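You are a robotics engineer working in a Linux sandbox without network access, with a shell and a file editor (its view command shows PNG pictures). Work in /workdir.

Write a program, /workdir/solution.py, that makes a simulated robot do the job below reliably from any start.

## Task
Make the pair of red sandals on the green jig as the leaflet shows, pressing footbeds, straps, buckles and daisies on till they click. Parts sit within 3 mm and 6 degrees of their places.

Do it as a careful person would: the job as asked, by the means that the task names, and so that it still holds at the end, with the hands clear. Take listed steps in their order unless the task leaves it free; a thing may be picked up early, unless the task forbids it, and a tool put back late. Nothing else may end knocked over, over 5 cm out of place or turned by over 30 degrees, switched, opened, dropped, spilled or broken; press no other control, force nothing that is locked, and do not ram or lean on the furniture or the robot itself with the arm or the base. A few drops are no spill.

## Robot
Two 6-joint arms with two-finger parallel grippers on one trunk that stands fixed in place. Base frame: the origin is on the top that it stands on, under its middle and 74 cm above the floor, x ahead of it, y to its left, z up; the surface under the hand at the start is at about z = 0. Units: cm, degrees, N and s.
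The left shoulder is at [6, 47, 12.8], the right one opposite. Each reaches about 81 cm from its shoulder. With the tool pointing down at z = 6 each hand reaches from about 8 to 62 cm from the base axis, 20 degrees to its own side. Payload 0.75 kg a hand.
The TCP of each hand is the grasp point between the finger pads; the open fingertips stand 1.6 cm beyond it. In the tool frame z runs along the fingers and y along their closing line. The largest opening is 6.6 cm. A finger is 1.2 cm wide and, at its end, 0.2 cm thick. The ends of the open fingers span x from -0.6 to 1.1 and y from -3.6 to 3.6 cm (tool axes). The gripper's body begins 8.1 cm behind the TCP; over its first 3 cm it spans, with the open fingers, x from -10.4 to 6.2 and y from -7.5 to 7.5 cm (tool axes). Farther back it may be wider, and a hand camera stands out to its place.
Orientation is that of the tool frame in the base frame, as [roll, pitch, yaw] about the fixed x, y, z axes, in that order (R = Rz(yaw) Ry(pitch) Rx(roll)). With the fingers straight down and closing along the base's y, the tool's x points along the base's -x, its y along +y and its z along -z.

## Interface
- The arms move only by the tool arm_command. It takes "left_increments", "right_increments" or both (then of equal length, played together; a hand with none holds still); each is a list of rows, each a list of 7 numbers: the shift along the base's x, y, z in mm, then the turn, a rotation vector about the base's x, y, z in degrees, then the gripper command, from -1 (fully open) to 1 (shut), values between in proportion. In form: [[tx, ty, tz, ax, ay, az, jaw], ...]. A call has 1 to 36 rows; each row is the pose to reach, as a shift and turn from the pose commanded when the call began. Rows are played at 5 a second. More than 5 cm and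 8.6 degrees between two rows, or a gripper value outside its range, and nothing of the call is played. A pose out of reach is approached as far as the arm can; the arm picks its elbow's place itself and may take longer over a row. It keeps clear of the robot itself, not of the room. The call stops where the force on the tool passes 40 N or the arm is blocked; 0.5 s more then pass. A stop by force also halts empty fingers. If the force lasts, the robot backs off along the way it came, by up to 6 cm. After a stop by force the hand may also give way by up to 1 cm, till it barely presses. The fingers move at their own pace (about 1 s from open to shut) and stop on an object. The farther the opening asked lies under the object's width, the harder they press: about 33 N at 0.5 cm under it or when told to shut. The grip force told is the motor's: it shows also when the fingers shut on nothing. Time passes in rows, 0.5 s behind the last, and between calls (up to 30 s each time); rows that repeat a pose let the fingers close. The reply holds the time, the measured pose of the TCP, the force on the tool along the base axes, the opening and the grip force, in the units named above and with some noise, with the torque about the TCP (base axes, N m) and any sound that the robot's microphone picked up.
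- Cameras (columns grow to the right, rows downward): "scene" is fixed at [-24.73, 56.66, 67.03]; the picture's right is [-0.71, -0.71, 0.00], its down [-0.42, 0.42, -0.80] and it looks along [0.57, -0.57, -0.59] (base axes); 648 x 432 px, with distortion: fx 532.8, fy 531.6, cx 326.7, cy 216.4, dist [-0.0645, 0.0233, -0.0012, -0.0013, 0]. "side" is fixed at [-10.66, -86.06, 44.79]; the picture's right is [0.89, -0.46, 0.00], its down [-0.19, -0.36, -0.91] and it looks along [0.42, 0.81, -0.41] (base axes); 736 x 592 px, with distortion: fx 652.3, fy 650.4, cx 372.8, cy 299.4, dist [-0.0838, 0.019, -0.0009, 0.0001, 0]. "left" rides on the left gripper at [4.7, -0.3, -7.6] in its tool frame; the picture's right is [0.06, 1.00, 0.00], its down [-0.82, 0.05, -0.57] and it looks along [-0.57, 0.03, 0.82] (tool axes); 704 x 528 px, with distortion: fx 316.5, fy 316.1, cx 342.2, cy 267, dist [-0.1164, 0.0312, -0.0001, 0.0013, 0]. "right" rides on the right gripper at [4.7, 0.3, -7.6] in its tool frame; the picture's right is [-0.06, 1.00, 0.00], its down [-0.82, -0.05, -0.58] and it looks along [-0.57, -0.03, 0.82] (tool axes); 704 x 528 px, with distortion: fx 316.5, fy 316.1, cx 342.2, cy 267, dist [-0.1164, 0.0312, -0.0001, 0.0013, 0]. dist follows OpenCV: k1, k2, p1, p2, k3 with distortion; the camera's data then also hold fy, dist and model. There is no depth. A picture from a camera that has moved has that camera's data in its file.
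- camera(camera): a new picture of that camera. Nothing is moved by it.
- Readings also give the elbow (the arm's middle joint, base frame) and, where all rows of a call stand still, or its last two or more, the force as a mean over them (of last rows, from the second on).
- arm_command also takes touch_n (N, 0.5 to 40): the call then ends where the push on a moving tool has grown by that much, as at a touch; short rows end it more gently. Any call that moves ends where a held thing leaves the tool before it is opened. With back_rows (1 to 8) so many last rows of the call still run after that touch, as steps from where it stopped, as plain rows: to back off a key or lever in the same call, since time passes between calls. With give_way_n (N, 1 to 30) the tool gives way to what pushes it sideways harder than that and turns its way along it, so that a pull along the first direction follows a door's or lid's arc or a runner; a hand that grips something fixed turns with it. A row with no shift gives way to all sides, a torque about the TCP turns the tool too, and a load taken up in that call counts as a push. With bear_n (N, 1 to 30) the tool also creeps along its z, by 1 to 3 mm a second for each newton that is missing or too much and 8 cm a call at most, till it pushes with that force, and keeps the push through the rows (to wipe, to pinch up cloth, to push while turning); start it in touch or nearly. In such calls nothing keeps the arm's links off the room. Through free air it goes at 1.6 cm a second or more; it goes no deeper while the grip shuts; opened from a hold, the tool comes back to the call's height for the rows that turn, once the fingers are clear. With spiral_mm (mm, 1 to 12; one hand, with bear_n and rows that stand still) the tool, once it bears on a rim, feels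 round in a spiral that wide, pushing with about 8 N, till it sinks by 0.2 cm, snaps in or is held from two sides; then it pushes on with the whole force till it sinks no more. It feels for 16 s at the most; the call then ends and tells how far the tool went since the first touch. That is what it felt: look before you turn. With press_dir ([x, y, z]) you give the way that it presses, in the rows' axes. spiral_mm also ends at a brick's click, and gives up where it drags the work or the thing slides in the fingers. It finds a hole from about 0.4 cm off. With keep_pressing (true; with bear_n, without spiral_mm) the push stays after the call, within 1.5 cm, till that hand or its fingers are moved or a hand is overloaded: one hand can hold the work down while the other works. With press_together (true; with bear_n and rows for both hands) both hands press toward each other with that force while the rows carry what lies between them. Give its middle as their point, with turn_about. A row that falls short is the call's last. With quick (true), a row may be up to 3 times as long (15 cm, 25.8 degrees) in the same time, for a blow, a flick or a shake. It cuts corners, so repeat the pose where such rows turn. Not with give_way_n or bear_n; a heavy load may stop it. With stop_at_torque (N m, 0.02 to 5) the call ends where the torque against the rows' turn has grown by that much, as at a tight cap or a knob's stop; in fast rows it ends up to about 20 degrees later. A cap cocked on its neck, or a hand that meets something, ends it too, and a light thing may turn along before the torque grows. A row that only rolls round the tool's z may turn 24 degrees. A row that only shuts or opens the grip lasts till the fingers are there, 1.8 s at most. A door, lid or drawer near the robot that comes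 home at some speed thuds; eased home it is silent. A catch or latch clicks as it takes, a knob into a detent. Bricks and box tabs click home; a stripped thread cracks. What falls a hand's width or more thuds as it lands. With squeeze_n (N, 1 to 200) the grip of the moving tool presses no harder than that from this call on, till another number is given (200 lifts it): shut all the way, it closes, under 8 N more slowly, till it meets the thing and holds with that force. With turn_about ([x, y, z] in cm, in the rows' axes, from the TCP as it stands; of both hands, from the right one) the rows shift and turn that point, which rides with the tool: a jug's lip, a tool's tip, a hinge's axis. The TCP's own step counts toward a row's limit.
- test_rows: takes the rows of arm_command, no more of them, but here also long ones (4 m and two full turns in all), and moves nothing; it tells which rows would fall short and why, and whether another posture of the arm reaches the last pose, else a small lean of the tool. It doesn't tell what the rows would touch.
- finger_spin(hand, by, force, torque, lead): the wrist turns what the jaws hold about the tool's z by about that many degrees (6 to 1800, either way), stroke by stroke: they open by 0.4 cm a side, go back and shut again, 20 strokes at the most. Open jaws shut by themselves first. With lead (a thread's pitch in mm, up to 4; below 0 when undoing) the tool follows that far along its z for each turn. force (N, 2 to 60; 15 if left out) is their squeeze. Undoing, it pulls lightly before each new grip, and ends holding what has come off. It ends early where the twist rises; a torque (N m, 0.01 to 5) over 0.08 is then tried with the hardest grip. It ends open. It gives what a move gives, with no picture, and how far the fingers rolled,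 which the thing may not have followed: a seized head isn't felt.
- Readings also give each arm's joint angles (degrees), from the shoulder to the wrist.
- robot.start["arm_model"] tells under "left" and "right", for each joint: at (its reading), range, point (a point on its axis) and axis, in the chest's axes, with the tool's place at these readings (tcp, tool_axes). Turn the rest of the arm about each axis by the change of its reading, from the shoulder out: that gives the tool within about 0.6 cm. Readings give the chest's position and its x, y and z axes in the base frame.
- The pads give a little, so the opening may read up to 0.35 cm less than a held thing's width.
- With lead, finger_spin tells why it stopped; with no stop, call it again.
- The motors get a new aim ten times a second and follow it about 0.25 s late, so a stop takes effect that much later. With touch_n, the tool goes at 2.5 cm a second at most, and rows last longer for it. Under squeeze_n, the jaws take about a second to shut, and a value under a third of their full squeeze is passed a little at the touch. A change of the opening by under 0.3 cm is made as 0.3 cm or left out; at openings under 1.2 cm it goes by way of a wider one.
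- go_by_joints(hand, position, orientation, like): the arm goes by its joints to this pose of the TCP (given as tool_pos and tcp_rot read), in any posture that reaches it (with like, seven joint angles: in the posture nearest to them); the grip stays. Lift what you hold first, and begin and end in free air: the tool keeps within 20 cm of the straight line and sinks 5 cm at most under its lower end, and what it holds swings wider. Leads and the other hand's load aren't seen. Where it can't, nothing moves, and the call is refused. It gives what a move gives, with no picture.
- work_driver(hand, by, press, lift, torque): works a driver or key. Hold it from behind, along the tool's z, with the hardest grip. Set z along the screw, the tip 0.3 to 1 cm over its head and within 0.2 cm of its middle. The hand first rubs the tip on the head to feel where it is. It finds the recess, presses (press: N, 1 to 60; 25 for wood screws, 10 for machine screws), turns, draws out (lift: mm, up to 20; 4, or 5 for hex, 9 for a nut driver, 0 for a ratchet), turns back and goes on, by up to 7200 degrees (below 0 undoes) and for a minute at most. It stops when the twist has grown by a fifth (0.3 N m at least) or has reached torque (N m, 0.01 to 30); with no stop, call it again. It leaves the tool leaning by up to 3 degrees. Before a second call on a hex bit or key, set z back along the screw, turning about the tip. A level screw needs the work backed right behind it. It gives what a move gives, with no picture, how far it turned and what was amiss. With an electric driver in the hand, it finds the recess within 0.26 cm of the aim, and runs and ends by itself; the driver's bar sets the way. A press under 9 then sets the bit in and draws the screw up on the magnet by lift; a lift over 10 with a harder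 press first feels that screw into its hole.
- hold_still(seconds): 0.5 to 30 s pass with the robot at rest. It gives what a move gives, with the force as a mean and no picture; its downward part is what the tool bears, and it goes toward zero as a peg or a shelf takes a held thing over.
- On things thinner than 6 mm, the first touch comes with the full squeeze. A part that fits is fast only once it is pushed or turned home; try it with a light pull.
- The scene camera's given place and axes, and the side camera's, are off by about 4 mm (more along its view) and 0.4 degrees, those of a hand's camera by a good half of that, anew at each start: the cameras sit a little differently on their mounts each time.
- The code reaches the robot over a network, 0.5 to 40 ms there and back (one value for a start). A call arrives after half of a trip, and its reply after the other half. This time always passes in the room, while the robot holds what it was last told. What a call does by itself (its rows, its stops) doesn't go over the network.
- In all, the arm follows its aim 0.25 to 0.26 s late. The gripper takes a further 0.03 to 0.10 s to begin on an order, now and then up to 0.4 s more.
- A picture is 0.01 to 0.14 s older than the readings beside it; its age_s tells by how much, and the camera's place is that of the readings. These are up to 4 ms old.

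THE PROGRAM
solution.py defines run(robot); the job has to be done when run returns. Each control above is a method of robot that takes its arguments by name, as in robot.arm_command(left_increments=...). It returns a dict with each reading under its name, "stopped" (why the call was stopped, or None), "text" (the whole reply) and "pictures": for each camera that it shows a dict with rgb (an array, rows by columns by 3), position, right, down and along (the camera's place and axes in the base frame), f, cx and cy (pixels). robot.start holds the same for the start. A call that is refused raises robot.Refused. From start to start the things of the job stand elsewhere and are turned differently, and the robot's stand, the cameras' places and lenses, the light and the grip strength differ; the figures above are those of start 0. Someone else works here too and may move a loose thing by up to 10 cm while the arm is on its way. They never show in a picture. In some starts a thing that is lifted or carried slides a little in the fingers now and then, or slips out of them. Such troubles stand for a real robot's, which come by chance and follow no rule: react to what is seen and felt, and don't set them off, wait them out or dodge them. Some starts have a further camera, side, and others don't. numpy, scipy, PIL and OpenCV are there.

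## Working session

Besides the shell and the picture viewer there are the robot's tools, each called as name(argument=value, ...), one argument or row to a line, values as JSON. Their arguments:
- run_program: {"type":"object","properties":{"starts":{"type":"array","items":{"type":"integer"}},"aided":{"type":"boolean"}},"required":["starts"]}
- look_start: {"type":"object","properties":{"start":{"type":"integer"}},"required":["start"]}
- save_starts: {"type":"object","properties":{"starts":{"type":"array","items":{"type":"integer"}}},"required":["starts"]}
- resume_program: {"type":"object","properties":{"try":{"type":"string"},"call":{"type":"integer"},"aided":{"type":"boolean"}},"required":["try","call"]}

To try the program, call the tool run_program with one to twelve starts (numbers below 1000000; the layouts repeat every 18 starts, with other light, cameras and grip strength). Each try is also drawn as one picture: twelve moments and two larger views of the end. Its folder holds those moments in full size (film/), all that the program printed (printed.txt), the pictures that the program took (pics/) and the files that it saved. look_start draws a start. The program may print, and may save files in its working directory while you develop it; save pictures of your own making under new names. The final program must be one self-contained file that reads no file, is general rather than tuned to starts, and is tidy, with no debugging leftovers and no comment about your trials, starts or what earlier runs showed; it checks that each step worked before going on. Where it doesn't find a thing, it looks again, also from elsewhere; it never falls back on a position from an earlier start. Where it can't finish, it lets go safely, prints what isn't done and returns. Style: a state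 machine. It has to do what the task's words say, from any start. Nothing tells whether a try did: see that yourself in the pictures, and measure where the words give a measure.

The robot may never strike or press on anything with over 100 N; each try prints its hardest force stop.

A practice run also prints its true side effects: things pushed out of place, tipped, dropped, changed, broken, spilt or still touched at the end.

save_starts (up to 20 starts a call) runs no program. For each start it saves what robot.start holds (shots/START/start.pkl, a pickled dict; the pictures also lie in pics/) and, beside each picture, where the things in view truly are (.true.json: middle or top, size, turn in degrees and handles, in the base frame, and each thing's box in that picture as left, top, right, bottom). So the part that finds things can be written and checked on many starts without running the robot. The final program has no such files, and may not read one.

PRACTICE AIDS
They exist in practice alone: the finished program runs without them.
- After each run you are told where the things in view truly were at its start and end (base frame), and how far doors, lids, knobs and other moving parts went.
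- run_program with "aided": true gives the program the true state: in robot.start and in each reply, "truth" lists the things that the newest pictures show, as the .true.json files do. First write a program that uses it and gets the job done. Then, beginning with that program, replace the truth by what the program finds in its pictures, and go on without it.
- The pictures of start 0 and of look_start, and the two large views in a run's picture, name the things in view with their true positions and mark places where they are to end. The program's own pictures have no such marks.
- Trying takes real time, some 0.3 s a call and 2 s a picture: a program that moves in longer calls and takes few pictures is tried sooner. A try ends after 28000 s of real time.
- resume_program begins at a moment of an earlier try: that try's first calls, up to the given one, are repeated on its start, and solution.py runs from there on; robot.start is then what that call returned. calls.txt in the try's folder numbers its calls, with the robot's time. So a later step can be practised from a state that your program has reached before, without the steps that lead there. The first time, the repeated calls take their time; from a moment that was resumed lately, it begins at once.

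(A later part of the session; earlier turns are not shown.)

```bash
cd /workdir; cat dev/mesh.py; cat dev/shp.py; cat dev/P.json
```

```text
from vis0 import *
from scipy.interpolate import CubicSpline
def closed_curve(pts,n):
    pts=np.asarray(pts,float);k=len(pts)
    return CubicSpline(np.arange(k+1),np.vstack([pts,pts[:1]]),bc_type='periodic')(np.arange(n)*k/n)
def ear_clip(poly):
    idx=list(range(len(poly)));out=[]
    cr=lambda a,b:a[...,0]*b[...,1]-a[...,1]*b[...,0]
    while len(idx)>3:
        P=poly[idx];A=np.roll(P,1,0);C=np.roll(P,-1,0)
        for k in np.argsort(np.linalg.norm(A-C,axis=1)):
            a,b,c=A[k],P[k],C[k]
            if cr(b-a,c-b)>1e-9 and not((cr(b-a,P-a)>1e-9)&(cr(c-b,P-b)>1e-9)&(cr(a-c,P-c)>1e-9)).any(): break
        out.append([idx[k-1],idx[k],idx[(k+1)%len(idx)]]);idx.pop(k)
    return np.array(out+[idx])
def loft(rings,cap=None):
    """closed solid through rings (k,n,3), counter-clockwise seen from the last ring"""
    rings=np.asarray(rings,float);k,n=rings.shape[:2]
    i,j=np.meshgrid(np.arange(k-1),np.arange(n),indexing='ij');a=(i*n+j).ravel();b=(i*n+(j+1)%n).ravel()
    if cap is None: cap=np.array([[0,m,m+1] for m in range(1,n-1)])
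    F=np.vstack([np.c_[a,b,b+n],np.c_[a,b+n,a+n],cap[:,::-1],cap+(k-1)*n])
    return rings.reshape(-1,3),F
def lift(xy,z): return np.c_[xy,np.broadcast_to(z,len(xy))]
def turned(centre,profile,n=12):
    a=np.arange(n)*2*np.pi/n
    return loft([np.c_[centre[0]+r*np.cos(a),centre[1]+r*np.sin(a),np.full(n,z)] for r,z in profile])
def rounded(hx,hy,r,n=3):
    a=np.linspace(0,np.pi/2,n)
    return np.vstack([np.c_[sx*(hx-r)+r*np.cos(a+k*np.pi/2),sy*(hy-r)+r*np.sin(a+k*np.pi/2)] for k,(sx,sy) in enumerate(((1,1),(-1,1),(-1,-1),(1,-1)))])
def normals2(poly):
    t=np.roll(poly,-1,0)-np.roll(poly,1,0);t/=np.linalg.norm(t,axis=1)[:,None];return np.c_[t[:,1],-t[:,0]]
class Shape:
    """solids: list of (V,F,colour); paints: list of (loop, inner colour) lying face up"""
    def __init__(s,solids,paints=(),like=None):
        s.V=np.vstack([v for v,_,_ in solids]+[p for p,_ in paints])
        if like is not None:
            for k in('F','E','EF','colour','PE','pcolour','sharp'): setattr(s,k,getattr(like,k))
            s.norm();return
        at=np.cumsum([0]+[len(v) for v,_,_ in solids]+[len(p) for p,_ in paints])
        s.F=np.vstack([f+at[i] for i,(_,f,_) in enumerate(solids)])
        s.colour=np.concatenate([[c]*len(f) for _,f,c in solids])
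        H=s.F[:,[0,1,1,2,2,0]].reshape(-1,2);face=np.repeat(np.arange(len(s.F)),3)
        o=np.lexsort((H.max(1),H.min(1)))
        s.E=H[o[::2]];s.EF=np.c_[face[o[::2]],face[o[1::2]]]
        s.norm()
        n1,n2=s.N[s.EF[:,0]],s.N[s.EF[:,1]]
        s.sharp=((n1*n2).sum(1)<.6)&((np.cross(n1,n2)*(s.V[s.E[:,1]]-s.V[s.E[:,0]])).sum(1)>0)
        s.PE=np.vstack([np.zeros((0,2),int)]+[np.c_[np.arange(len(p)),np.roll(np.arange(len(p)),-1)]+at[len(solids)+i] for i,(p,_) in enumerate(paints)])
        s.pcolour=np.concatenate([np.zeros(0,int)]+[[c]*len(p) for p,c in paints]).astype(int)
    def norm(s):
        T=s.V[s.F];N=np.cross(T[:,1]-T[:,0],T[:,2]-T[:,0]);s.N=N/(np.linalg.norm(N,axis=1)[:,None]+1e-12)
    def mirrored(s):
        import copy
        m=copy.copy(s);m.V=s.V*[-1,1,1];m.F=s.F[:,::-1];m.E=s.E[:,::-1];m.PE=s.PE[:,::-1];m.norm();return m
RED,TAN,CREAM,GREEN,MINT,BROWN,WHITE,STEEL,YELLOW,BLACK=range(10)
def apply(T,P): return P@T[:3,:3].T+T[:3,3]
class Screen:
    """front faces of bodies as a camera sees them, for ray tests"""
    def __init__(s,view,bodies):
        s.view=view;s.items=[]
        for k,(shape,T) in enumerate(bodies):
            M=inv(view.T)@T;C=apply(M,shape.V);eye=inv(M)[:3,3]
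            facing=((eye-shape.V[shape.F[:,0]])*shape.N).sum(1)>0
            tri=C[shape.F[facing]]
            W=np.cross(tri[:,[2,0,1]],tri[:,[1,2,0]]);vol=(W[:,0]*tri[:,0]).sum(1)
            z=np.maximum(C[:,2:],.5);uv=C[:,:2]/z
            s.items.append((C,facing,W.astype(np.float32),vol,shape.colour[facing],uv.min(0),uv.max(0)))
    def cast(s,uv):
        v=s.view;xy=(uv-[v.cx,v.cy])/v.f
        depth=np.full(len(uv),1e3);who=np.full(len(uv),-1);col=np.full(len(uv),-1)
        for k,(C,_,W,vol,colour,lo,hi) in enumerate(s.items):
            sel=np.flatnonzero(((xy>=lo)&(xy<=hi)).all(1))
            if not len(sel) or not len(W): continue
            d=np.c_[xy[sel],np.ones(len(sel))].astype(np.float32)
            a,b,c=d@W[:,0].T,d@W[:,1].T,d@W[:,2].T
            i,j=np.nonzero(np.minimum(np.minimum(a,b),c)>=0)
            z=vol[j]/(a[i,j]+b[i,j]+c[i,j]+1e-12)
            o=np.argsort(-z);i,j,z=sel[i[o]],j[o],z[o];near=(z<depth[i])&(z>0)
            depth[i[near]]=z[near];who[i[near]]=k;col[i[near]]=colour[j[near]]
        return depth,who,col
OUTLINE,CREASE,PAINT=range(3)
def edge_samples(scr,k,shape,step=4.,creases=False):
    v=scr.view;C,facing=scr.items[k][:2]
    f1,f2=facing[shape.EF[:,0]],facing[shape.EF[:,1]]
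    groups=[(shape.E[f1&~f2],shape.colour[shape.EF[f1&~f2,0]],OUTLINE),(shape.E[f2&~f1][:,::-1],shape.colour[shape.EF[f2&~f1,0]],OUTLINE),(shape.PE,shape.pcolour,PAINT)]
    if creases: m=f1&f2&shape.sharp;groups.append((shape.E[m],shape.colour[shape.EF[m,0]],CREASE))
    E=np.vstack([g[0] for g in groups]);col=np.concatenate([g[1] for g in groups]);kind=np.concatenate([np.full(len(g[0]),g[2]) for g in groups])
    A,B=C[E[:,0]],C[E[:,1]]
    length=np.linalg.norm(np.cross(A,B),axis=1)/np.maximum((np.linalg.norm(A,axis=1)*np.linalg.norm(B,axis=1)),1)*v.f
    cum=np.r_[0,np.cumsum(length)];at=np.arange(step/2,cum[-1],step)
    i=np.searchsorted(cum,at,'right')-1;t=(at-cum[i])/length[i]
    P=A[i]+(B[i]-A[i])*t[:,None];n=np.cross(B[i],A[i])[:,:2]*-1;n/=np.linalg.norm(n,axis=1)[:,None]+1e-12
    uv=P[:,:2]/np.maximum(P[:,2:],1e-3)*v.f+[v.cx,v.cy]
    ok=(P[:,2]>2)&(uv[:,0]>4)&(uv[:,0]<v.w-5)&(uv[:,1]>4)&(uv[:,1]<v.h-5)
    i,t,P,n,uv=i[ok],t[ok],P[ok],n[ok],uv[ok]
    m=len(uv);depth,who,seen=scr.cast(np.vstack([uv+1.5*n,uv-.7*n]))
    kd=kind[i];z=P[:,2]
    ok=(who[m:]==k)&(depth[m:]>z-.45)&np.where(kd==OUTLINE,(depth[:m]>z-.1)|(seen[:m]!=col[i])&(depth[:m]>z-.3),depth[:m]>z-.45)
    same=(seen[:m]==col[i])&(kd==OUTLINE)
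    if creases: kd=np.where(same&(depth[:m]>z+.25),CREASE,kd);ok&=~(same&(kd==OUTLINE))
    else: ok&=~same
    e=E[i[ok]];t=t[ok][:,None]
    return dict(e=e,t=t,P=shape.V[e[:,0]]*(1-t)+shape.V[e[:,1]]*t,uv=uv[ok],n=n[ok],kind=kd[ok],col=col[i[ok]],behind=seen[:m][ok])
def soft(x,a,b): return np.clip((x-a)/(b-a),0,1)
def member(c,rgb):
    L=np.log(rgb+6);a=L[...,0]-L[...,1];b=L[...,2]-L[...,1];y=rgb.mean(-1)
    if c==RED: return soft(a+.6*b,.3,.6)
    if c in(TAN,BROWN): return soft(a-b,.22,.38)*soft(a+.6*b,.55,.3)
    if c==CREAM: return soft(a-b,.5,.36)*soft(a,-.16,-.08)*soft(y,35,55)
    if c==GREEN: return soft(a,-.1,-.2)
    if c==MINT: return soft(a,-.04,-.12)*soft(y,50,70)
    if c in(WHITE,STEEL): return soft(np.abs(a-b),.38,.22)*soft(a,.4,.25)*soft(y,30,50)
    if c==YELLOW: return soft(-b,.5,.8)*soft(y,60,90)
    if c==BLACK: return soft(y,75,55)*soft(np.abs(a-b),.35,.25)
def search(v,S,L,mask=None):
    if not hasattr(v,'sm'): v.sm=cv2.GaussianBlur(v.img,(0,0),.6)
    uv,n=S['uv'],S['n'];N=len(uv)
    if N==0: S.update(off=np.zeros(0),w=np.zeros(0));return S
    s=np.arange(-L-3,L+4);t=np.c_[-n[:,1],n[:,0]]
    P=(uv[:,None,None]+s[None,None,:,None]*n[:,None,None]+np.array([-1.2,0,1.2])[None,:,None,None]*t[:,None,None]).astype(np.float32).reshape(N,-1,2)
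    pr=cv2.remap(v.sm,P[...,0],P[...,1],cv2.INTER_LINEAR).reshape(N,3,-1,3).mean(1)
    free=cv2.remap(v.free,P[:,len(s):2*len(s),0],P[:,len(s):2*len(s),1],cv2.INTER_NEAREST)
    G=pr[:,2:]-pr[:,:-2];mag=np.sqrt((G*G).sum(-1))/2
    rel=mag/(pr[:,1:-1].mean(-1)+25)
    M=np.zeros(pr.shape[:2])
    for c in np.unique(S['col']): M[S['col']==c]=member(c,pr[S['col']==c])
    pin,pout=M[:,1:-5],M[:,5:-1];m=mag[:,2:-2];m0,m1=mag[:,1:-3],mag[:,3:-1];dl=G[:,2:-2].sum(-1)
    kd=S['kind'][:,None];col=S['col'][:,None]
    fit=np.where(kd==CREASE,pin*pout*.7,np.where(kd==PAINT,pin*(dl<0),pin*(1-pout)))
    alike=(kd==OUTLINE)&((col==TAN)|(col==CREAM)|(col==WHITE)|(col==STEEL))
    fit=np.where(alike,np.maximum(fit,pin*np.where(dl<0,.7,.3)),fit)
    fit=np.where(col==BLACK,(dl>0)*soft(pr[:,1:-5].mean(-1),125,95),fit)
    score=fit*soft(rel[:,2:-2],.02,.12)*(m>=m0)*(m>m1)*(free[:,3:-3]>0)
    off=s[3:-3][None]+.5*(m0-m1)/np.minimum(m0-2*m+m1,-1e-6)
    k=(score*np.exp(-.5*(s[3:-3]/L*1.3)**2)).argmax(1);r=np.arange(N)
    S['off']=np.clip(off[r,k],-L-1,L+1);S['w']=score[r,k];S['free']=free[:,L+3]>0
    return S
def draw(v,im,S,scale=1,box=(0,0)):
    for uv,n,o,w in zip(S['uv'],S['n'],S['off'],S['w']):
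        p=((uv-box+.5)*scale-.5)*16;q=((uv+o*n-box+.5)*scale-.5)*16
        if w>.15: cv2.line(im,tuple(p.astype(int)),tuple(q.astype(int)),(0,255,255),1,cv2.LINE_AA,4)
        cv2.circle(im,tuple(p.astype(int)),14,(0,255,0) if w>.15 else (255,0,255),-1,cv2.LINE_AA,4)
from mesh import *
import json,os
def px(u,v): return [(u-960)*.025-12+5.5,11.5-v*.025-.325]
P0=dict(
 sole=np.array([px(*p) for p in [(1221,780),(1285,757),(1317,680),(1322,570),(1327,480),(1343,370),(1347,270),(1320,160),(1245,114),(1160,152),(1107,240),(1096,340),(1106,450),(1116,560),(1124,680),(1155,755)]]).ravel(),
 jig=np.array([2.0,5.5,.325]), pins=np.array([px(*p) for p in[(1290,777),(1365,367),(1341,148),(1102,187),(1077,367),(1155,777)]]).ravel(), pin=np.array([.28,.3,.1]),
 out=np.array([1.0,0.,0.,0.,-5.2,0.,3.6,.4]),
 fb=np.array([.1,.6,1.7,1.5,1.35,1.3,1.3,1.35,0.]),
 notch=np.array([.75,-7.75, -5.3,-3.8,2.05,-2.05, -1.3,1.1,2.2,-2.4, 3.0,4.8,2.65,-2.75]),
 heel=np.array([2.4,1.0, 2.4,-.0,1.7,-1.55,.9,-1.95,-2.05, .15,3.1,.1, .65,.65,.15,.3]),
 instep=np.array([2.55,1.3, 2.6,2.85,3.0,3.15,3.1,2.9,2.75,2.6,2.55, .16,.14, .3,.05,.15, -.35,.63,4.85,.21,.2]),
 toe=np.array([3.05,1.2, 3.0,2.85,2.6,2.4,2.3,2.3,2.45,2.7,2.95, .16,.14, .3,.05,.15, -.3,.63,3.85,.21,.1]),
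 buckle=np.array([1.2,.95,.45,.8,.12]), daisy=np.array([1.0,.68,.7,.42,.9]))
def load():
    P={k:v.copy() for k,v in P0.items()}
    if os.path.exists('/workdir/dev/P.json'):
        for k,v in json.load(open('/workdir/dev/P.json')).items():
            if k in P and len(v)==len(P[k]): P[k]=np.array(v)
    return P
def store(P): json.dump({k:[round(float(x),4) for x in v] for k,v in P.items()},open('/workdir/dev/P.json','w'))
def sole(P,n=64): return closed_curve(P['sole'].reshape(-1,2),n)
def jig(P,like=None):
    h,dx,dy=P['jig'];o=sole(P)+[-dx,dy];r,hc,rt=P['pin']
    S=[(*loft([lift(rounded(11.5,10.75,.1,2),z) for z in(0,h)]),GREEN)]
    for c in P['pins'].reshape(-1,2)+[-dx,dy]:
        for m in(1,-1): S.append((*turned(c*[m,1],[(r,h-.1),(r,h+hc),(rt,2.5)],8),STEEL))
    return Shape(S,[(lift(o,h),MINT),(lift((o*[-1,1])[::-1],h),MINT)],like)
def board(P=None,like=None): return Shape([(*loft([lift(rounded(12.5,14,.02,2),z) for z in(0,.8)]),BROWN)],(),like)
def outsole(P,like=None):
    h,i0,i1,x1,y1,x2,y2,r=P['out'];o=sole(P);n=normals2(o)
    S=[(*loft([lift(o-i0*n,0),lift(o-i1*n,h)],None if like else ear_clip(o)),CREAM)]
    for c in((x1,y1),(x2,y2)): S.append((*turned(c,[(r,h-.1),(r,1.4),(r-.08,1.5)]),CREAM))
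    return Shape(S,(),like)
def footbed(P,like=None):
    ins,floor=P['fb'][:2];o=sole(P,256);n=normals2(o);o=o-ins*n;N=P['notch']
    top=CubicSpline([-8.3,-5.5,-2.5,1,4.5,8.3],P['fb'][2:8])
    i0=o[:,1].argmin();o=np.roll(o,-i0,0);i1=o[:,1].argmax()
    right,left=o[:i1+1],np.vstack([o[i1:],o[:1]])[::-1]
    def side(c,ys): return np.c_[np.interp(ys,c[:,1],c[:,0]),ys]
    def arc(c,y0,y1,k):
        d=np.r_[0,np.cumsum(np.linalg.norm(np.diff(c,axis=0),axis=1))];t=np.linspace(*np.interp([y0,y1],c[:,1],d),k)
        return np.c_[np.interp(t,d,c[:,0]),np.interp(t,d,c[:,1])]
    halves=[]
    for c,col in((right,2),(left,3)):
        near=c[:25];y0=np.interp(N[0],np.abs(near[:,0]),near[:,1]);pts=[[np.sign(N[col+2])*N[0],N[1]]];
        for k,cnt in zip((2,6,10),(7,3,3)):
            pts+=list(arc(c,y0,N[k],cnt))+[[N[k+col],N[k]],[N[k+col],N[k+1]]];y0=N[k+1]
        pts+=list(arc(c,y0,c[-1,1],9));halves.append(np.array(pts))
    poly=np.vstack([halves[0],halves[1][-2::-1]]);low=o[::4]
    return Shape([(*loft([lift(low-P['fb'][8]*normals2(low),0),lift(low,floor)],None if like else ear_clip(low)),TAN),(*loft([lift(poly,floor),lift(poly,top(poly[:,1]))],None if like else ear_clip(poly)),TAN)],(),like)
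def band(path,sections):
    """path (k,2) in a plane; sections (k,n,2): offsets along the path's normal and across the plane -> rings (u,v,across)"""
    t=np.gradient(path,axis=0);t/=np.linalg.norm(t,axis=1)[:,None];n=np.c_[t[:,1],-t[:,0]]
    return np.concatenate([path[:,None]+sections[...,:1]*n[:,None],sections[...,1:]],-1)
def bow(x,y0,ctrl,top,n=17):
    pts=np.vstack([[x,y0],np.reshape(ctrl,(-1,2)),[0,top]]);pts=np.vstack([pts,(pts*[-1,1])[-2::-1]])
    d=np.r_[0,np.cumsum(np.linalg.norm(np.diff(pts,axis=0),axis=1))];s=np.sign(top-y0)
    return CubicSpline(d,pts,bc_type=((1,[0,s]),(1,[0,-s])))(np.linspace(0,d[-1],n))
def arch(P,name,like=None):
    p=P[name];x,z0=p[:2];ht,r,tl,tt,tw,sx,br,bz,sr,sl=p[11:];hw={'instep':1.1,'toe':.8}[name];H={'instep':5.3,'toe':4.3}[name]
    a=np.linspace(0,np.pi,23);rad=CubicSpline(np.linspace(0,np.pi,11),np.r_[x,p[2:11],x],bc_type='clamped')(a)
    path=np.vstack([[x,0],[x,tl],np.c_[rad*np.cos(a),z0+rad*np.sin(a)],[-x,tl],[-x,0]])
    sec=np.array([rounded(ht,hw,r,3)]*len(path));sec[[0,-1]]=rounded(ht,hw,r,3)*[(ht-tt)/ht,(hw-tw)/hw]
    R=band(path,sec)[...,[0,2,1]];R[...,2]-=sl*R[...,1]*np.clip((path[:,1:]-z0)/(path[:,1].max()-z0),0,1)
    return Shape([(*loft(R),RED),(*turned((sx,0),[(br,bz-.5),(br,bz)],14),RED),(*turned((sx,0),[(sr*.7,bz-.1),(sr,H-sr),(sr*.8,H-.4*sr),(sr*.3,H)],10),STEEL)],(),like)
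def heel(P,like=None):
    p=P['heel'];x,y0=p[:2];ht,zb,r,wl,wb,tw,tl=p[9:]
    path=np.vstack([bow(x,y0,p[2:8],p[8],21)[::-1],[x,2.2]]);path=np.vstack([[-x,2.2],path])
    sec=np.array([rounded(ht,(4.6-zb)/2,r,3)+[0,(4.6+zb)/2]]*len(path))
    S=[(*loft(band(path,sec)[:,::-1]),RED)]
    for c,h in(((x,2.2-wl),(ht,wl)),((-x,2.2-wl),(ht,wl)),((0,p[8]),(wb,ht))):
        o=rounded(*h,.03,2);k=np.array([1-tw/h[0],.5]) if h[0]>h[1] else np.array([.5,1-tw/h[1]])
        S.append((*loft([lift(o*k+c,0),lift(o+c,tl),lift(o+c,zb+.3)]),RED))
    return Shape(S,(),like)
def buckle(P,like=None):
    hx,hy,r,h,b=P['buckle']
    return Shape([(*loft([lift(rounded(hx-i,hy-i,r-i,4),z) for i,z in((b,0),(0,b),(0,h-b),(b,h))]),STEEL)],(),like)
def daisy(P,like=None):
    R,r,h,rc,H=P['daisy'];a=np.radians((np.arange(8)[:,None]*45+[-22.5,-12,-5,5,12]).ravel());rr=np.tile([r,R-.13,R-.01,R-.01,R-.13],8)
    o=np.c_[rr*np.cos(a),rr*np.sin(a)]
    return Shape([(*loft([lift(o,0),lift(o,h)],None if like else ear_clip(o)),WHITE),(*turned((0,0),[(rc,h-.05),(rc,h+.05),(rc*.6,H-.04),(.05,H)]),YELLOW)],(),like)
MAKE=dict(jig=jig,board=board,outsole=outsole,footbed=footbed,heel=heel,instep=lambda P,like=None:arch(P,'instep',like),toe=lambda P,like=None:arch(P,'toe',like),buckle=buckle,daisy=daisy)
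if __name__=='__main__':
    P=load()
    for k,f in MAKE.items():
        s=f(P);T=s.V[s.F];print(k,len(s.F),'vol',((np.cross(T[:,0],T[:,1])*T[:,2]).sum()/6).round(2),s.V.min(0).round(2),s.V.max(0).round(2))
{"sole": [-0.0385, -8.3177, 1.5307, -7.6628, 2.3186, -5.8137, 2.4455, -2.925, 2.5869, -0.8638, 2.9969, 1.8943, 3.103, 4.4642, 2.4421, 7.1765, 0.6597, 8.3703, -1.553, 7.4956, -2.867, 5.2214, -3.1665, 2.5672, -2.9004, 0.0734, -2.5764, -3.2133, -2.3885, -5.9116, -1.6391, -7.6465], "jig": [1.6964, 5.4818, 0.274], "pins": [1.6079, -8.2335, 3.4854, 1.8671, 2.936, 7.2938, -2.9405, 6.3045, -3.5828, 1.9147, -1.6819, -8.2321], "pin": [0.136, 0.7154, -0.1046], "out": [0.91, -0.1018, -0.0837, 0.0664, -5.2315, 0.0537, 3.5465, 0.3597], "fb": [0.0526, 0.85, 1.7463, 1.7692, 1.7567, 1.7514, 1.7577, 1.7436, 0.0137], "notch": [0.6623, -7.9725, -5.1541, -3.8781, 2.1561, -2.2447, -1.6336, 0.6351, 2.23, -2.4433, 2.7915, 4.4723, 2.8447, -2.7671], "heel": [2.3967, 1.084, 2.1858, -0.4603, 1.5769, -1.3732, 0.7772, -1.8736, -2.0291, 0.19, 2.9494, 0.2527, 0.5959, 0.6043, 0.1173, 0.2087], "instep": [2.5355, 1.3, 2.6203, 2.9167, 3.2388, 3.2175, 2.9477, 2.8167, 2.7498, 2.6771, 2.5847, 0.1812, 0.14, 0.2901, 0.0122, 0.2131, -0.2922, 0.6313, 4.8385, 0.2367, 0.2139], "toe": [3.0243, 1.2, 3.0614, 3.0239, 2.6883, 2.3407, 2.1435, 2.1531, 2.3168, 2.6326, 2.9575, 0.1793, 0.14, 0.2991, 0.0281, 0.1458, -0.2891, 0.6537, 3.8052, 0.1772, 0.2491], "buckle": [1.2, 0.95, 0.3959, 0.8, 0.1733], "daisy": [1.0, 0.6801, 0.7731, 0.4037, 0.9]}
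```

```bash
cd /workdir; cat dev/vis0.py; cat dev/g3.py; cat dev/base0.py; cat tools.py; cat dev/j3.py
```

```text
import sys; sys.path.insert(0,'/workdir/dev'); sys.path.insert(0,'/workdir')
from kin0 import *
import cv2
from scipy.optimize import least_squares
_maps={}
class View:
    def __init__(s,p):
        h,w=p['rgb'].shape[:2];key=(w,h,p['f'],p['cx'])
        s.f=p['f'];s.cx=p['cx']+30;s.cy=p['cy']+22;s.w=w+60;s.h=h+44
        if key not in _maps:
            K=np.array([[p['f'],0,p['cx']],[0,p.get('fy',p['f']),p['cy']],[0,0,1]]);K2=np.array([[s.f,0,s.cx],[0,s.f,s.cy],[0,0,1]])
            _maps[key]=cv2.initUndistortRectifyMap(K,np.array(p['dist'],float),None,K2,(s.w,s.h),cv2.CV_32FC1)
        mx,my=_maps[key]
        s.img=cv2.remap(p['rgb'].astype(np.float32),mx,my,cv2.INTER_CUBIC,borderMode=cv2.BORDER_REPLICATE).clip(0,255)
        s.valid=(mx>0)&(mx<w-1)&(my>0)&(my<h-1)
        R=np.column_stack([p['right'],p['down'],p['along']]);U,_,Vt=np.linalg.svd(R)
        s.T=frame(U@Vt,p['position']);s.T0=s.T.copy()
    def proj(s,P,T=None):
        T=s.T if T is None else T
        c=(np.asarray(P,float)-T[:3,3])@T[:3,:3]
        return c[...,:2]/np.maximum(c[...,2:],1e-3)*s.f+[s.cx,s.cy]
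    def rays(s,uv):
        uv=np.asarray(uv,float);d=np.concatenate([(uv-[s.cx,s.cy])/s.f,np.ones(uv.shape[:-1]+(1,))],-1)
        return d@s.T[:3,:3].T
    def onplane(s,uv,z):
        d=s.rays(uv);return s.T[:3,3]+d*((z-s.T[2,3])/d[...,2:])
    def bgr(s): return np.ascontiguousarray(s.img[:,:,::-1]).astype(np.uint8)
    def ortho(s,F,x0,x1,y0,y1,res,z=0):
        X,Y=np.meshgrid(np.arange(x0,x1,res),np.arange(y1,y0,-res))
        P=np.stack([X,Y,0*X+z],-1)@F[:3,:3].T+F[:3,3];uv=s.proj(P).astype(np.float32)
        return cv2.remap(s.img*s.valid[...,None],uv[...,0],uv[...,1],cv2.INTER_LINEAR)
def exp6(x): return frame(Rot.from_rotvec(x[3:]).as_matrix(),x[:3])
def log6(T): return np.r_[T[:3,3],Rot.from_matrix(T[:3,:3]).as_rotvec()]
from ba import *
np.set_printoptions(precision=3,suppress=True,linewidth=220)
def finger(p,like=None):
    R=[]
    for z,(x0,x1,y0,y1) in zip((-3.2,1.6),p.reshape(2,4)): R.append([[x0,y0,z],[x1,y0,z],[x1,y1,z],[x0,y1,z]])
    return Shape([(*loft(R),BLACK)],(),like)
p0=np.array([-1.92,1.77,.49,2.31, -.15,.84,0,.15]);F0=finger(p0)
V=[]
for k,run in enumerate(('007_start0','007_start2')):
    d=pickle.load(open(f'/workdir/runs/{run}/data.pkl','rb'))
    for i,p in enumerate(d['pics']):
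        v=View(p['pic']);v.k=k;v.cross=i>=14;v.h_=p['cam'];r=p['r']
        tgt='left' if v.cross else v.h_
        v.o=r[tgt+'_opening'];v.tool=read_pose(r,tgt);v.slot=k*3+(2 if v.cross else int(v.h_=='right'))
        if not v.cross: v.T0=inv(read_pose(d['start'],tgt))@View(d['start']['pictures'][tgt]).T0;v.tool=np.eye(4);v.T0[:3,3]=[4.7,-.3 if tgt=='left' else .3,-7.6]
        m=np.zeros(v.valid.shape,bool)
        if v.cross: m[215:,:]=True;m[215:,300:460]=False
        set_free(v,m)
        if v.cross or v.o>.5: V.append(v)
FLIP=np.diag([1,-1,1,1.])
def scene(x,v):
    f=finger(x[:8],F0);g=f.mirrored();g.V=g.V*[-1,-1,1];g.norm()
    o=v.o*(1+x[8])/2
    return v.T0@exp6(x[9+6*v.slot:15+6*v.slot]),[(f,v.tool@frame(p=[0,o,0])),(g,v.tool@frame(p=[0,-o,0]))]
x=np.r_[p0,0,np.zeros(36)];x0=x.copy()
for k in(0,1): x[9+6*(3*k+2):][:3]=[-.5,-.4,0] if k==0 else [-.9,.4,0]
sig=np.r_[[.3]*8,.02,np.tile(np.r_[[.15,.15,.25],[.004]*3,[.15,.15,.25],[.004]*3,[2]*3,[.1]*3],2)]
for L in(25,20,16,12,8,5,3,3,2):
    Ms=[]
    for v in V:
        v.T,B=scene(x,v);scr=Screen(v,B)
        for k in(0,1):
            S=search(v,edge_samples(scr,k,B[k][0],3.),L);ok=(S['w']>.2)&(S['P'][:,2]>-3.1)
            Ms.append((v,k,S['e'][ok],S['t'][ok],S['n'][ok],(S['uv']+S['off'][:,None]*S['n'])[ok]))
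    def res(x):
        out=[]
        for v,k,e,t,n,uv in Ms:
            if k==0: T,B=scene(x,v)
            sh,Tb=B[k];P=apply(Tb,sh.V[e[:,0]]*(1-t)+sh.V[e[:,1]]*t);out.append(((v.proj(P,T)-uv)*n).sum(1))
        return np.concatenate(out)
    r=res(x);J=np.array([(res(x+np.eye(len(x))[i]*1e-4)-r)/1e-4 for i in range(len(x))]).T
    dx=np.zeros(len(x));c=max(L/4,.5)
    for it in range(4):
        W=1/(1+((r+J@dx)/c)**2)/(c*3)**2;dx=-np.linalg.solve((J.T*W)@J+np.diag(sig**-2),J.T@(W*r)+(x-x0)/sig**2)
    x+=dx;print(L,len(r),np.median(np.abs(r)).round(2),x[:9])
print(x[9:].reshape(6,6))

np.save('/workdir/tmp/finger.npy',x[:9])
out={'left':[],'right':[]}
for n in range(21):
  st=pickle.load(open(f'/workdir/shots/{n}/start.pkl','rb'))
  for h in out:
    v=View(st['pictures'][h]);v.tool=np.eye(4);v.T0=inv(read_pose(st,h))@v.T0;v.T0[:3,3]=[4.7,-.3 if h=='left' else .3,-7.6];v.slot=0;v.o=st[h+'_opening'];set_free(v,np.zeros(v.valid.shape,bool))
    y=np.r_[x[:9],np.zeros(6)];_,B=scene(y,v);v.T=v.T0.copy()
    bs=[]
    for L in(14,10,6,3,2):
        scr=Screen(v,B);Js=[];rs=[]
        for k in(0,1):
            S=search(v,edge_samples(scr,k,B[k][0],3.),L);ok=(S['w']>.2)&(S['P'][:,2]>-3.1)
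            C=apply(inv(v.T)@B[k][1],S['P'][ok]);nn=S['n'][ok];g=v.f/C[:,2:]*np.c_[nn,-(nn*C[:,:2]).sum(1)/C[:,2]];Js.append(np.c_[-g,-np.cross(C,g)]);rs.append(S['off'][ok])
        J=np.vstack(Js);r=np.concatenate(rs);dx=np.zeros(6);c=max(L/4,.5);H0=np.repeat([.3,.01],3)**-2.
        for it in range(4):
            W=1/(1+((r-J@dx)/c)**2)/(c*3)**2;dx=np.linalg.solve((J.T*W)@J+np.diag(H0),J.T@(W*r)+H0*log6(inv(v.T)@v.T0))
        v.T=v.T@exp6(dx)
    out[h].append(np.r_[log6(inv(v.T0)@v.T)*[1,1,1,57,57,57],np.median(abs(r)),len(r),log6(v.T)])
for h in out: A=np.array(out[h]);print(h,'\n',A.mean(0),'\n',A.std(0),A[:,6].max(),A[:,7].min())
import sys; sys.path.insert(0,'/workdir/dev')
from kin0 import *
import time
class Bot:
    def __init__(s,robot):
        s.robot=robot;s.r=robot.start;s.log=[];s.cmd={h:read_pose(s.r,h) for h in('left','right')};s.jaw={'left':-1,'right':-1};s.pics=[]
    def note(s,kind,h,r,**kw):
        s.r=r
        s.log.append(dict(kind=kind,h=h,cmd=s.cmd[h].copy(),r={k:v for k,v in r.items() if k not in('pictures',)},**kw))
    def joints(s,h,T):
        r=s.robot.go_by_joints(hand=h,position=[float(x) for x in T[:3,3]],orientation=[float(x) for x in Rot.from_matrix(T[:3,:3]).as_euler('xyz',degrees=True)])
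        s.cmd[h]=T.copy();s.note('joints',h,r);return r
    def go(s,h,T,jaw=None,step=3.,ang=7.,hold=0,tag='go',**kw):
        if jaw is not None: s.jaw[h]=jaw
        C=s.cmd[h];d=(T[:3,3]-C[:3,3])*10;w=Rot.from_matrix(T[:3,:3]@C[:3,:3].T).as_rotvec(degrees=True)
        n=int(max(1,np.ceil(np.linalg.norm(d)/10/step),np.ceil(np.linalg.norm(w)/ang)))
        rows=[[*(d*k/n),*(w*k/n),s.jaw[h]] for k in range(1,n+1)]
        rows+= [rows[-1]]*hold
        r=s.robot.arm_command(**{h+'_increments':[[float(x) for x in q] for q in rows]},**kw)
        s.cmd[h]=T.copy();s.note(tag,h,r);return r
    def still(s,h,t):
        r=s.robot.hold_still(seconds=t);s.note('still',h,r);return r
    def pic(s,c):
        r=s.robot.camera(camera=c);p=r['pictures'][c]
        s.pics.append(dict(cam=c,pic=p,at=len(s.log)-1,r={k:v for k,v in s.r.items() if k!='pictures'},truth=r.get('truth')));return p
    def save(s):
        pickle.dump(dict(log=s.log,pics=s.pics,start=s.robot.start),open('data.pkl','wb'))
CAM=np.array([4.7,0,-7.6])
LO=np.array([-175,-104,2,-175,-105,-175]);HI=np.array([175,70,178,175,126,175])
def ok_ik(h,T,m=4):
    q=ik(h,T)
    return q is not None and (q>LO+m).all() and (q<HI-m).all() and q[2]>24
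GP=np.array([[x,y,1.6] for x in(-.6,1.1) for y in(-3.6,3.6)]+[[x,y,z] for x in(-10.4,6.2) for y in(-7.5,7.5) for z in(-8.1,-14)])
def look_pose(target,dist,az,el,off=14):
    # camera ray through the free upper half of the picture, heading az, el degrees under the horizon
    R=ori(az,90-el-off)
    d=Rz(az)@np.array([np.cos(np.radians(el)),0,-np.sin(np.radians(el))])
    return frame(R,np.asarray(target)-dist*d-R@CAM)
def safe(h,T,zmin=6.5,leaf=48):
    P=GP@T[:3,:3].T+T[:3,3]
    return ok_ik(h,T) and P[:,2].min()>zmin and not((P[:,0]-leaf>P[:,2]*.7)&(np.abs(P[:,1])<27)).any() and np.hypot(P[:,0],P[:,1]).min()>9
import cv2, numpy as np, json, pickle, glob, os
def crop(path, box, scale, out, gamma=1.0):
    im=cv2.imread(path) if isinstance(path,str) else path
    l,t,r,b=box
    c=im[t:b,l:r]
    c=cv2.resize(c,None,fx=scale,fy=scale,interpolation=cv2.INTER_CUBIC)
    if gamma!=1.0: c=(255*(c/255.0)**gamma).astype(np.uint8)
    if out: cv2.imwrite(out,c)
    return c
def sheet(ims, cols, out, size=None):
    ims=[cv2.imread(i) if isinstance(i,str) else i for i in ims]
    if size is None: size=(ims[0].shape[1],ims[0].shape[0])
    ims=[cv2.resize(i,size,interpolation=cv2.INTER_AREA if i.shape[1]>size[0] else cv2.INTER_CUBIC) for i in ims]
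    while len(ims)%cols: ims.append(np.zeros_like(ims[0]))
    s=np.vstack([np.hstack(ims[i:i+cols]) for i in range(0,len(ims),cols)])
    cv2.imwrite(out,s)
def truth(n):
    T={}
    for f in glob.glob(f'/workdir/shots/{n}/pics/*.true.json'):
        for t in json.load(open(f))['things']:
            T[(t['name'],tuple(t['centre']))]=t
    return list(T.values())
from ba import *
import sol as S
np.set_printoptions(precision=3,suppress=True,linewidth=200)
for t in sorted(truth(32),key=lambda t:t['centre'][1]): print({k:t[k] for k in t if k in('name','centre','yaw','tilt','size')})
d=pickle.load(open('/workdir/runs/006_start32/data.pkl','rb'));P=load()
V=[View(p['pic']) for p in d['pics']]
for h in('left','right'):
    W=[(v,p) for v,p in zip(V,d['pics']) if p['cam']==h];fm=finger_mask([v for v,_ in W][::-1])
    M=inv(read_pose(d['start'],h))@View(d['start']['pictures'][h]).T0;lk=S.Linkage(shoulder(h),M);lk.PRIOR=None
    for v,p in W: set_free(v,fm);v.linkage=lk;v.hand=h;v.joints=S.solve_chain(inv(lk.shoulder)@v.T0@inv(M))
S.Linkage.PRIOR[12:15]=.25
B=[Body('jig',frame(Rz(9),[33.8,-.8,0]),dof=()),Body('board',frame(Rz(-90),[36,27.5,0]),dof=()),Body('board',frame(Rz(-90),[36,-27.5,0]),dof=()),Body('outsole',frame(Rz(-90),[40.2,19,1.5]),dof=()),Body('outsole',frame(Rz(-90),[40.2,-19,1.5]),True,dof=())]
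class LM: pass
def calibrate(idx,Ls,B=B):
    bundle([V[i] for i in idx],B,P,{},Ls,cam_sigma=(1.,.05) if Ls[0]>12 else (.3,.01),verbose=False)
    C=S.Calibration();lm=LM();lm.pose=np.eye(4)
    for i in idx:
        v=V[i];H=v.H-np.diag(np.repeat((1.,.05) if Ls[0]>12 else (.3,.01),3)**-2.);C.add(v,lm,inv(v.T),H)
    for k in range(4): C.solve(1);lm.pose=np.eye(4) if 0 else lm.pose
    for v in V:
        if v.hand==V[idx[0]].hand: v.T=inv(lm.pose)@v.linkage.camera(v.joints);v.prior=v.T.copy()
    print(V[idx[0]].linkage.errors*np.r_[[57.3]*6,[1]*3,[57.3]*3,[1]*3,[57.3]*3],log6(lm.pose))
if __name__=='__main__':
    for idx in(range(33,54),range(72,87)):
        for Ls in((28,20,12,6),(20,12,6),(10,6,3)): calibrate(list(idx),Ls)
    pickle.dump([v.T for v in V],open('/workdir/tmp/T006.pkl','wb'))
    sheet([overlay(V[i],B,P,6) for i in(1,20,34,50,56,73,81,84)],4,'/workdir/tmp/a.png',(500,375))
```

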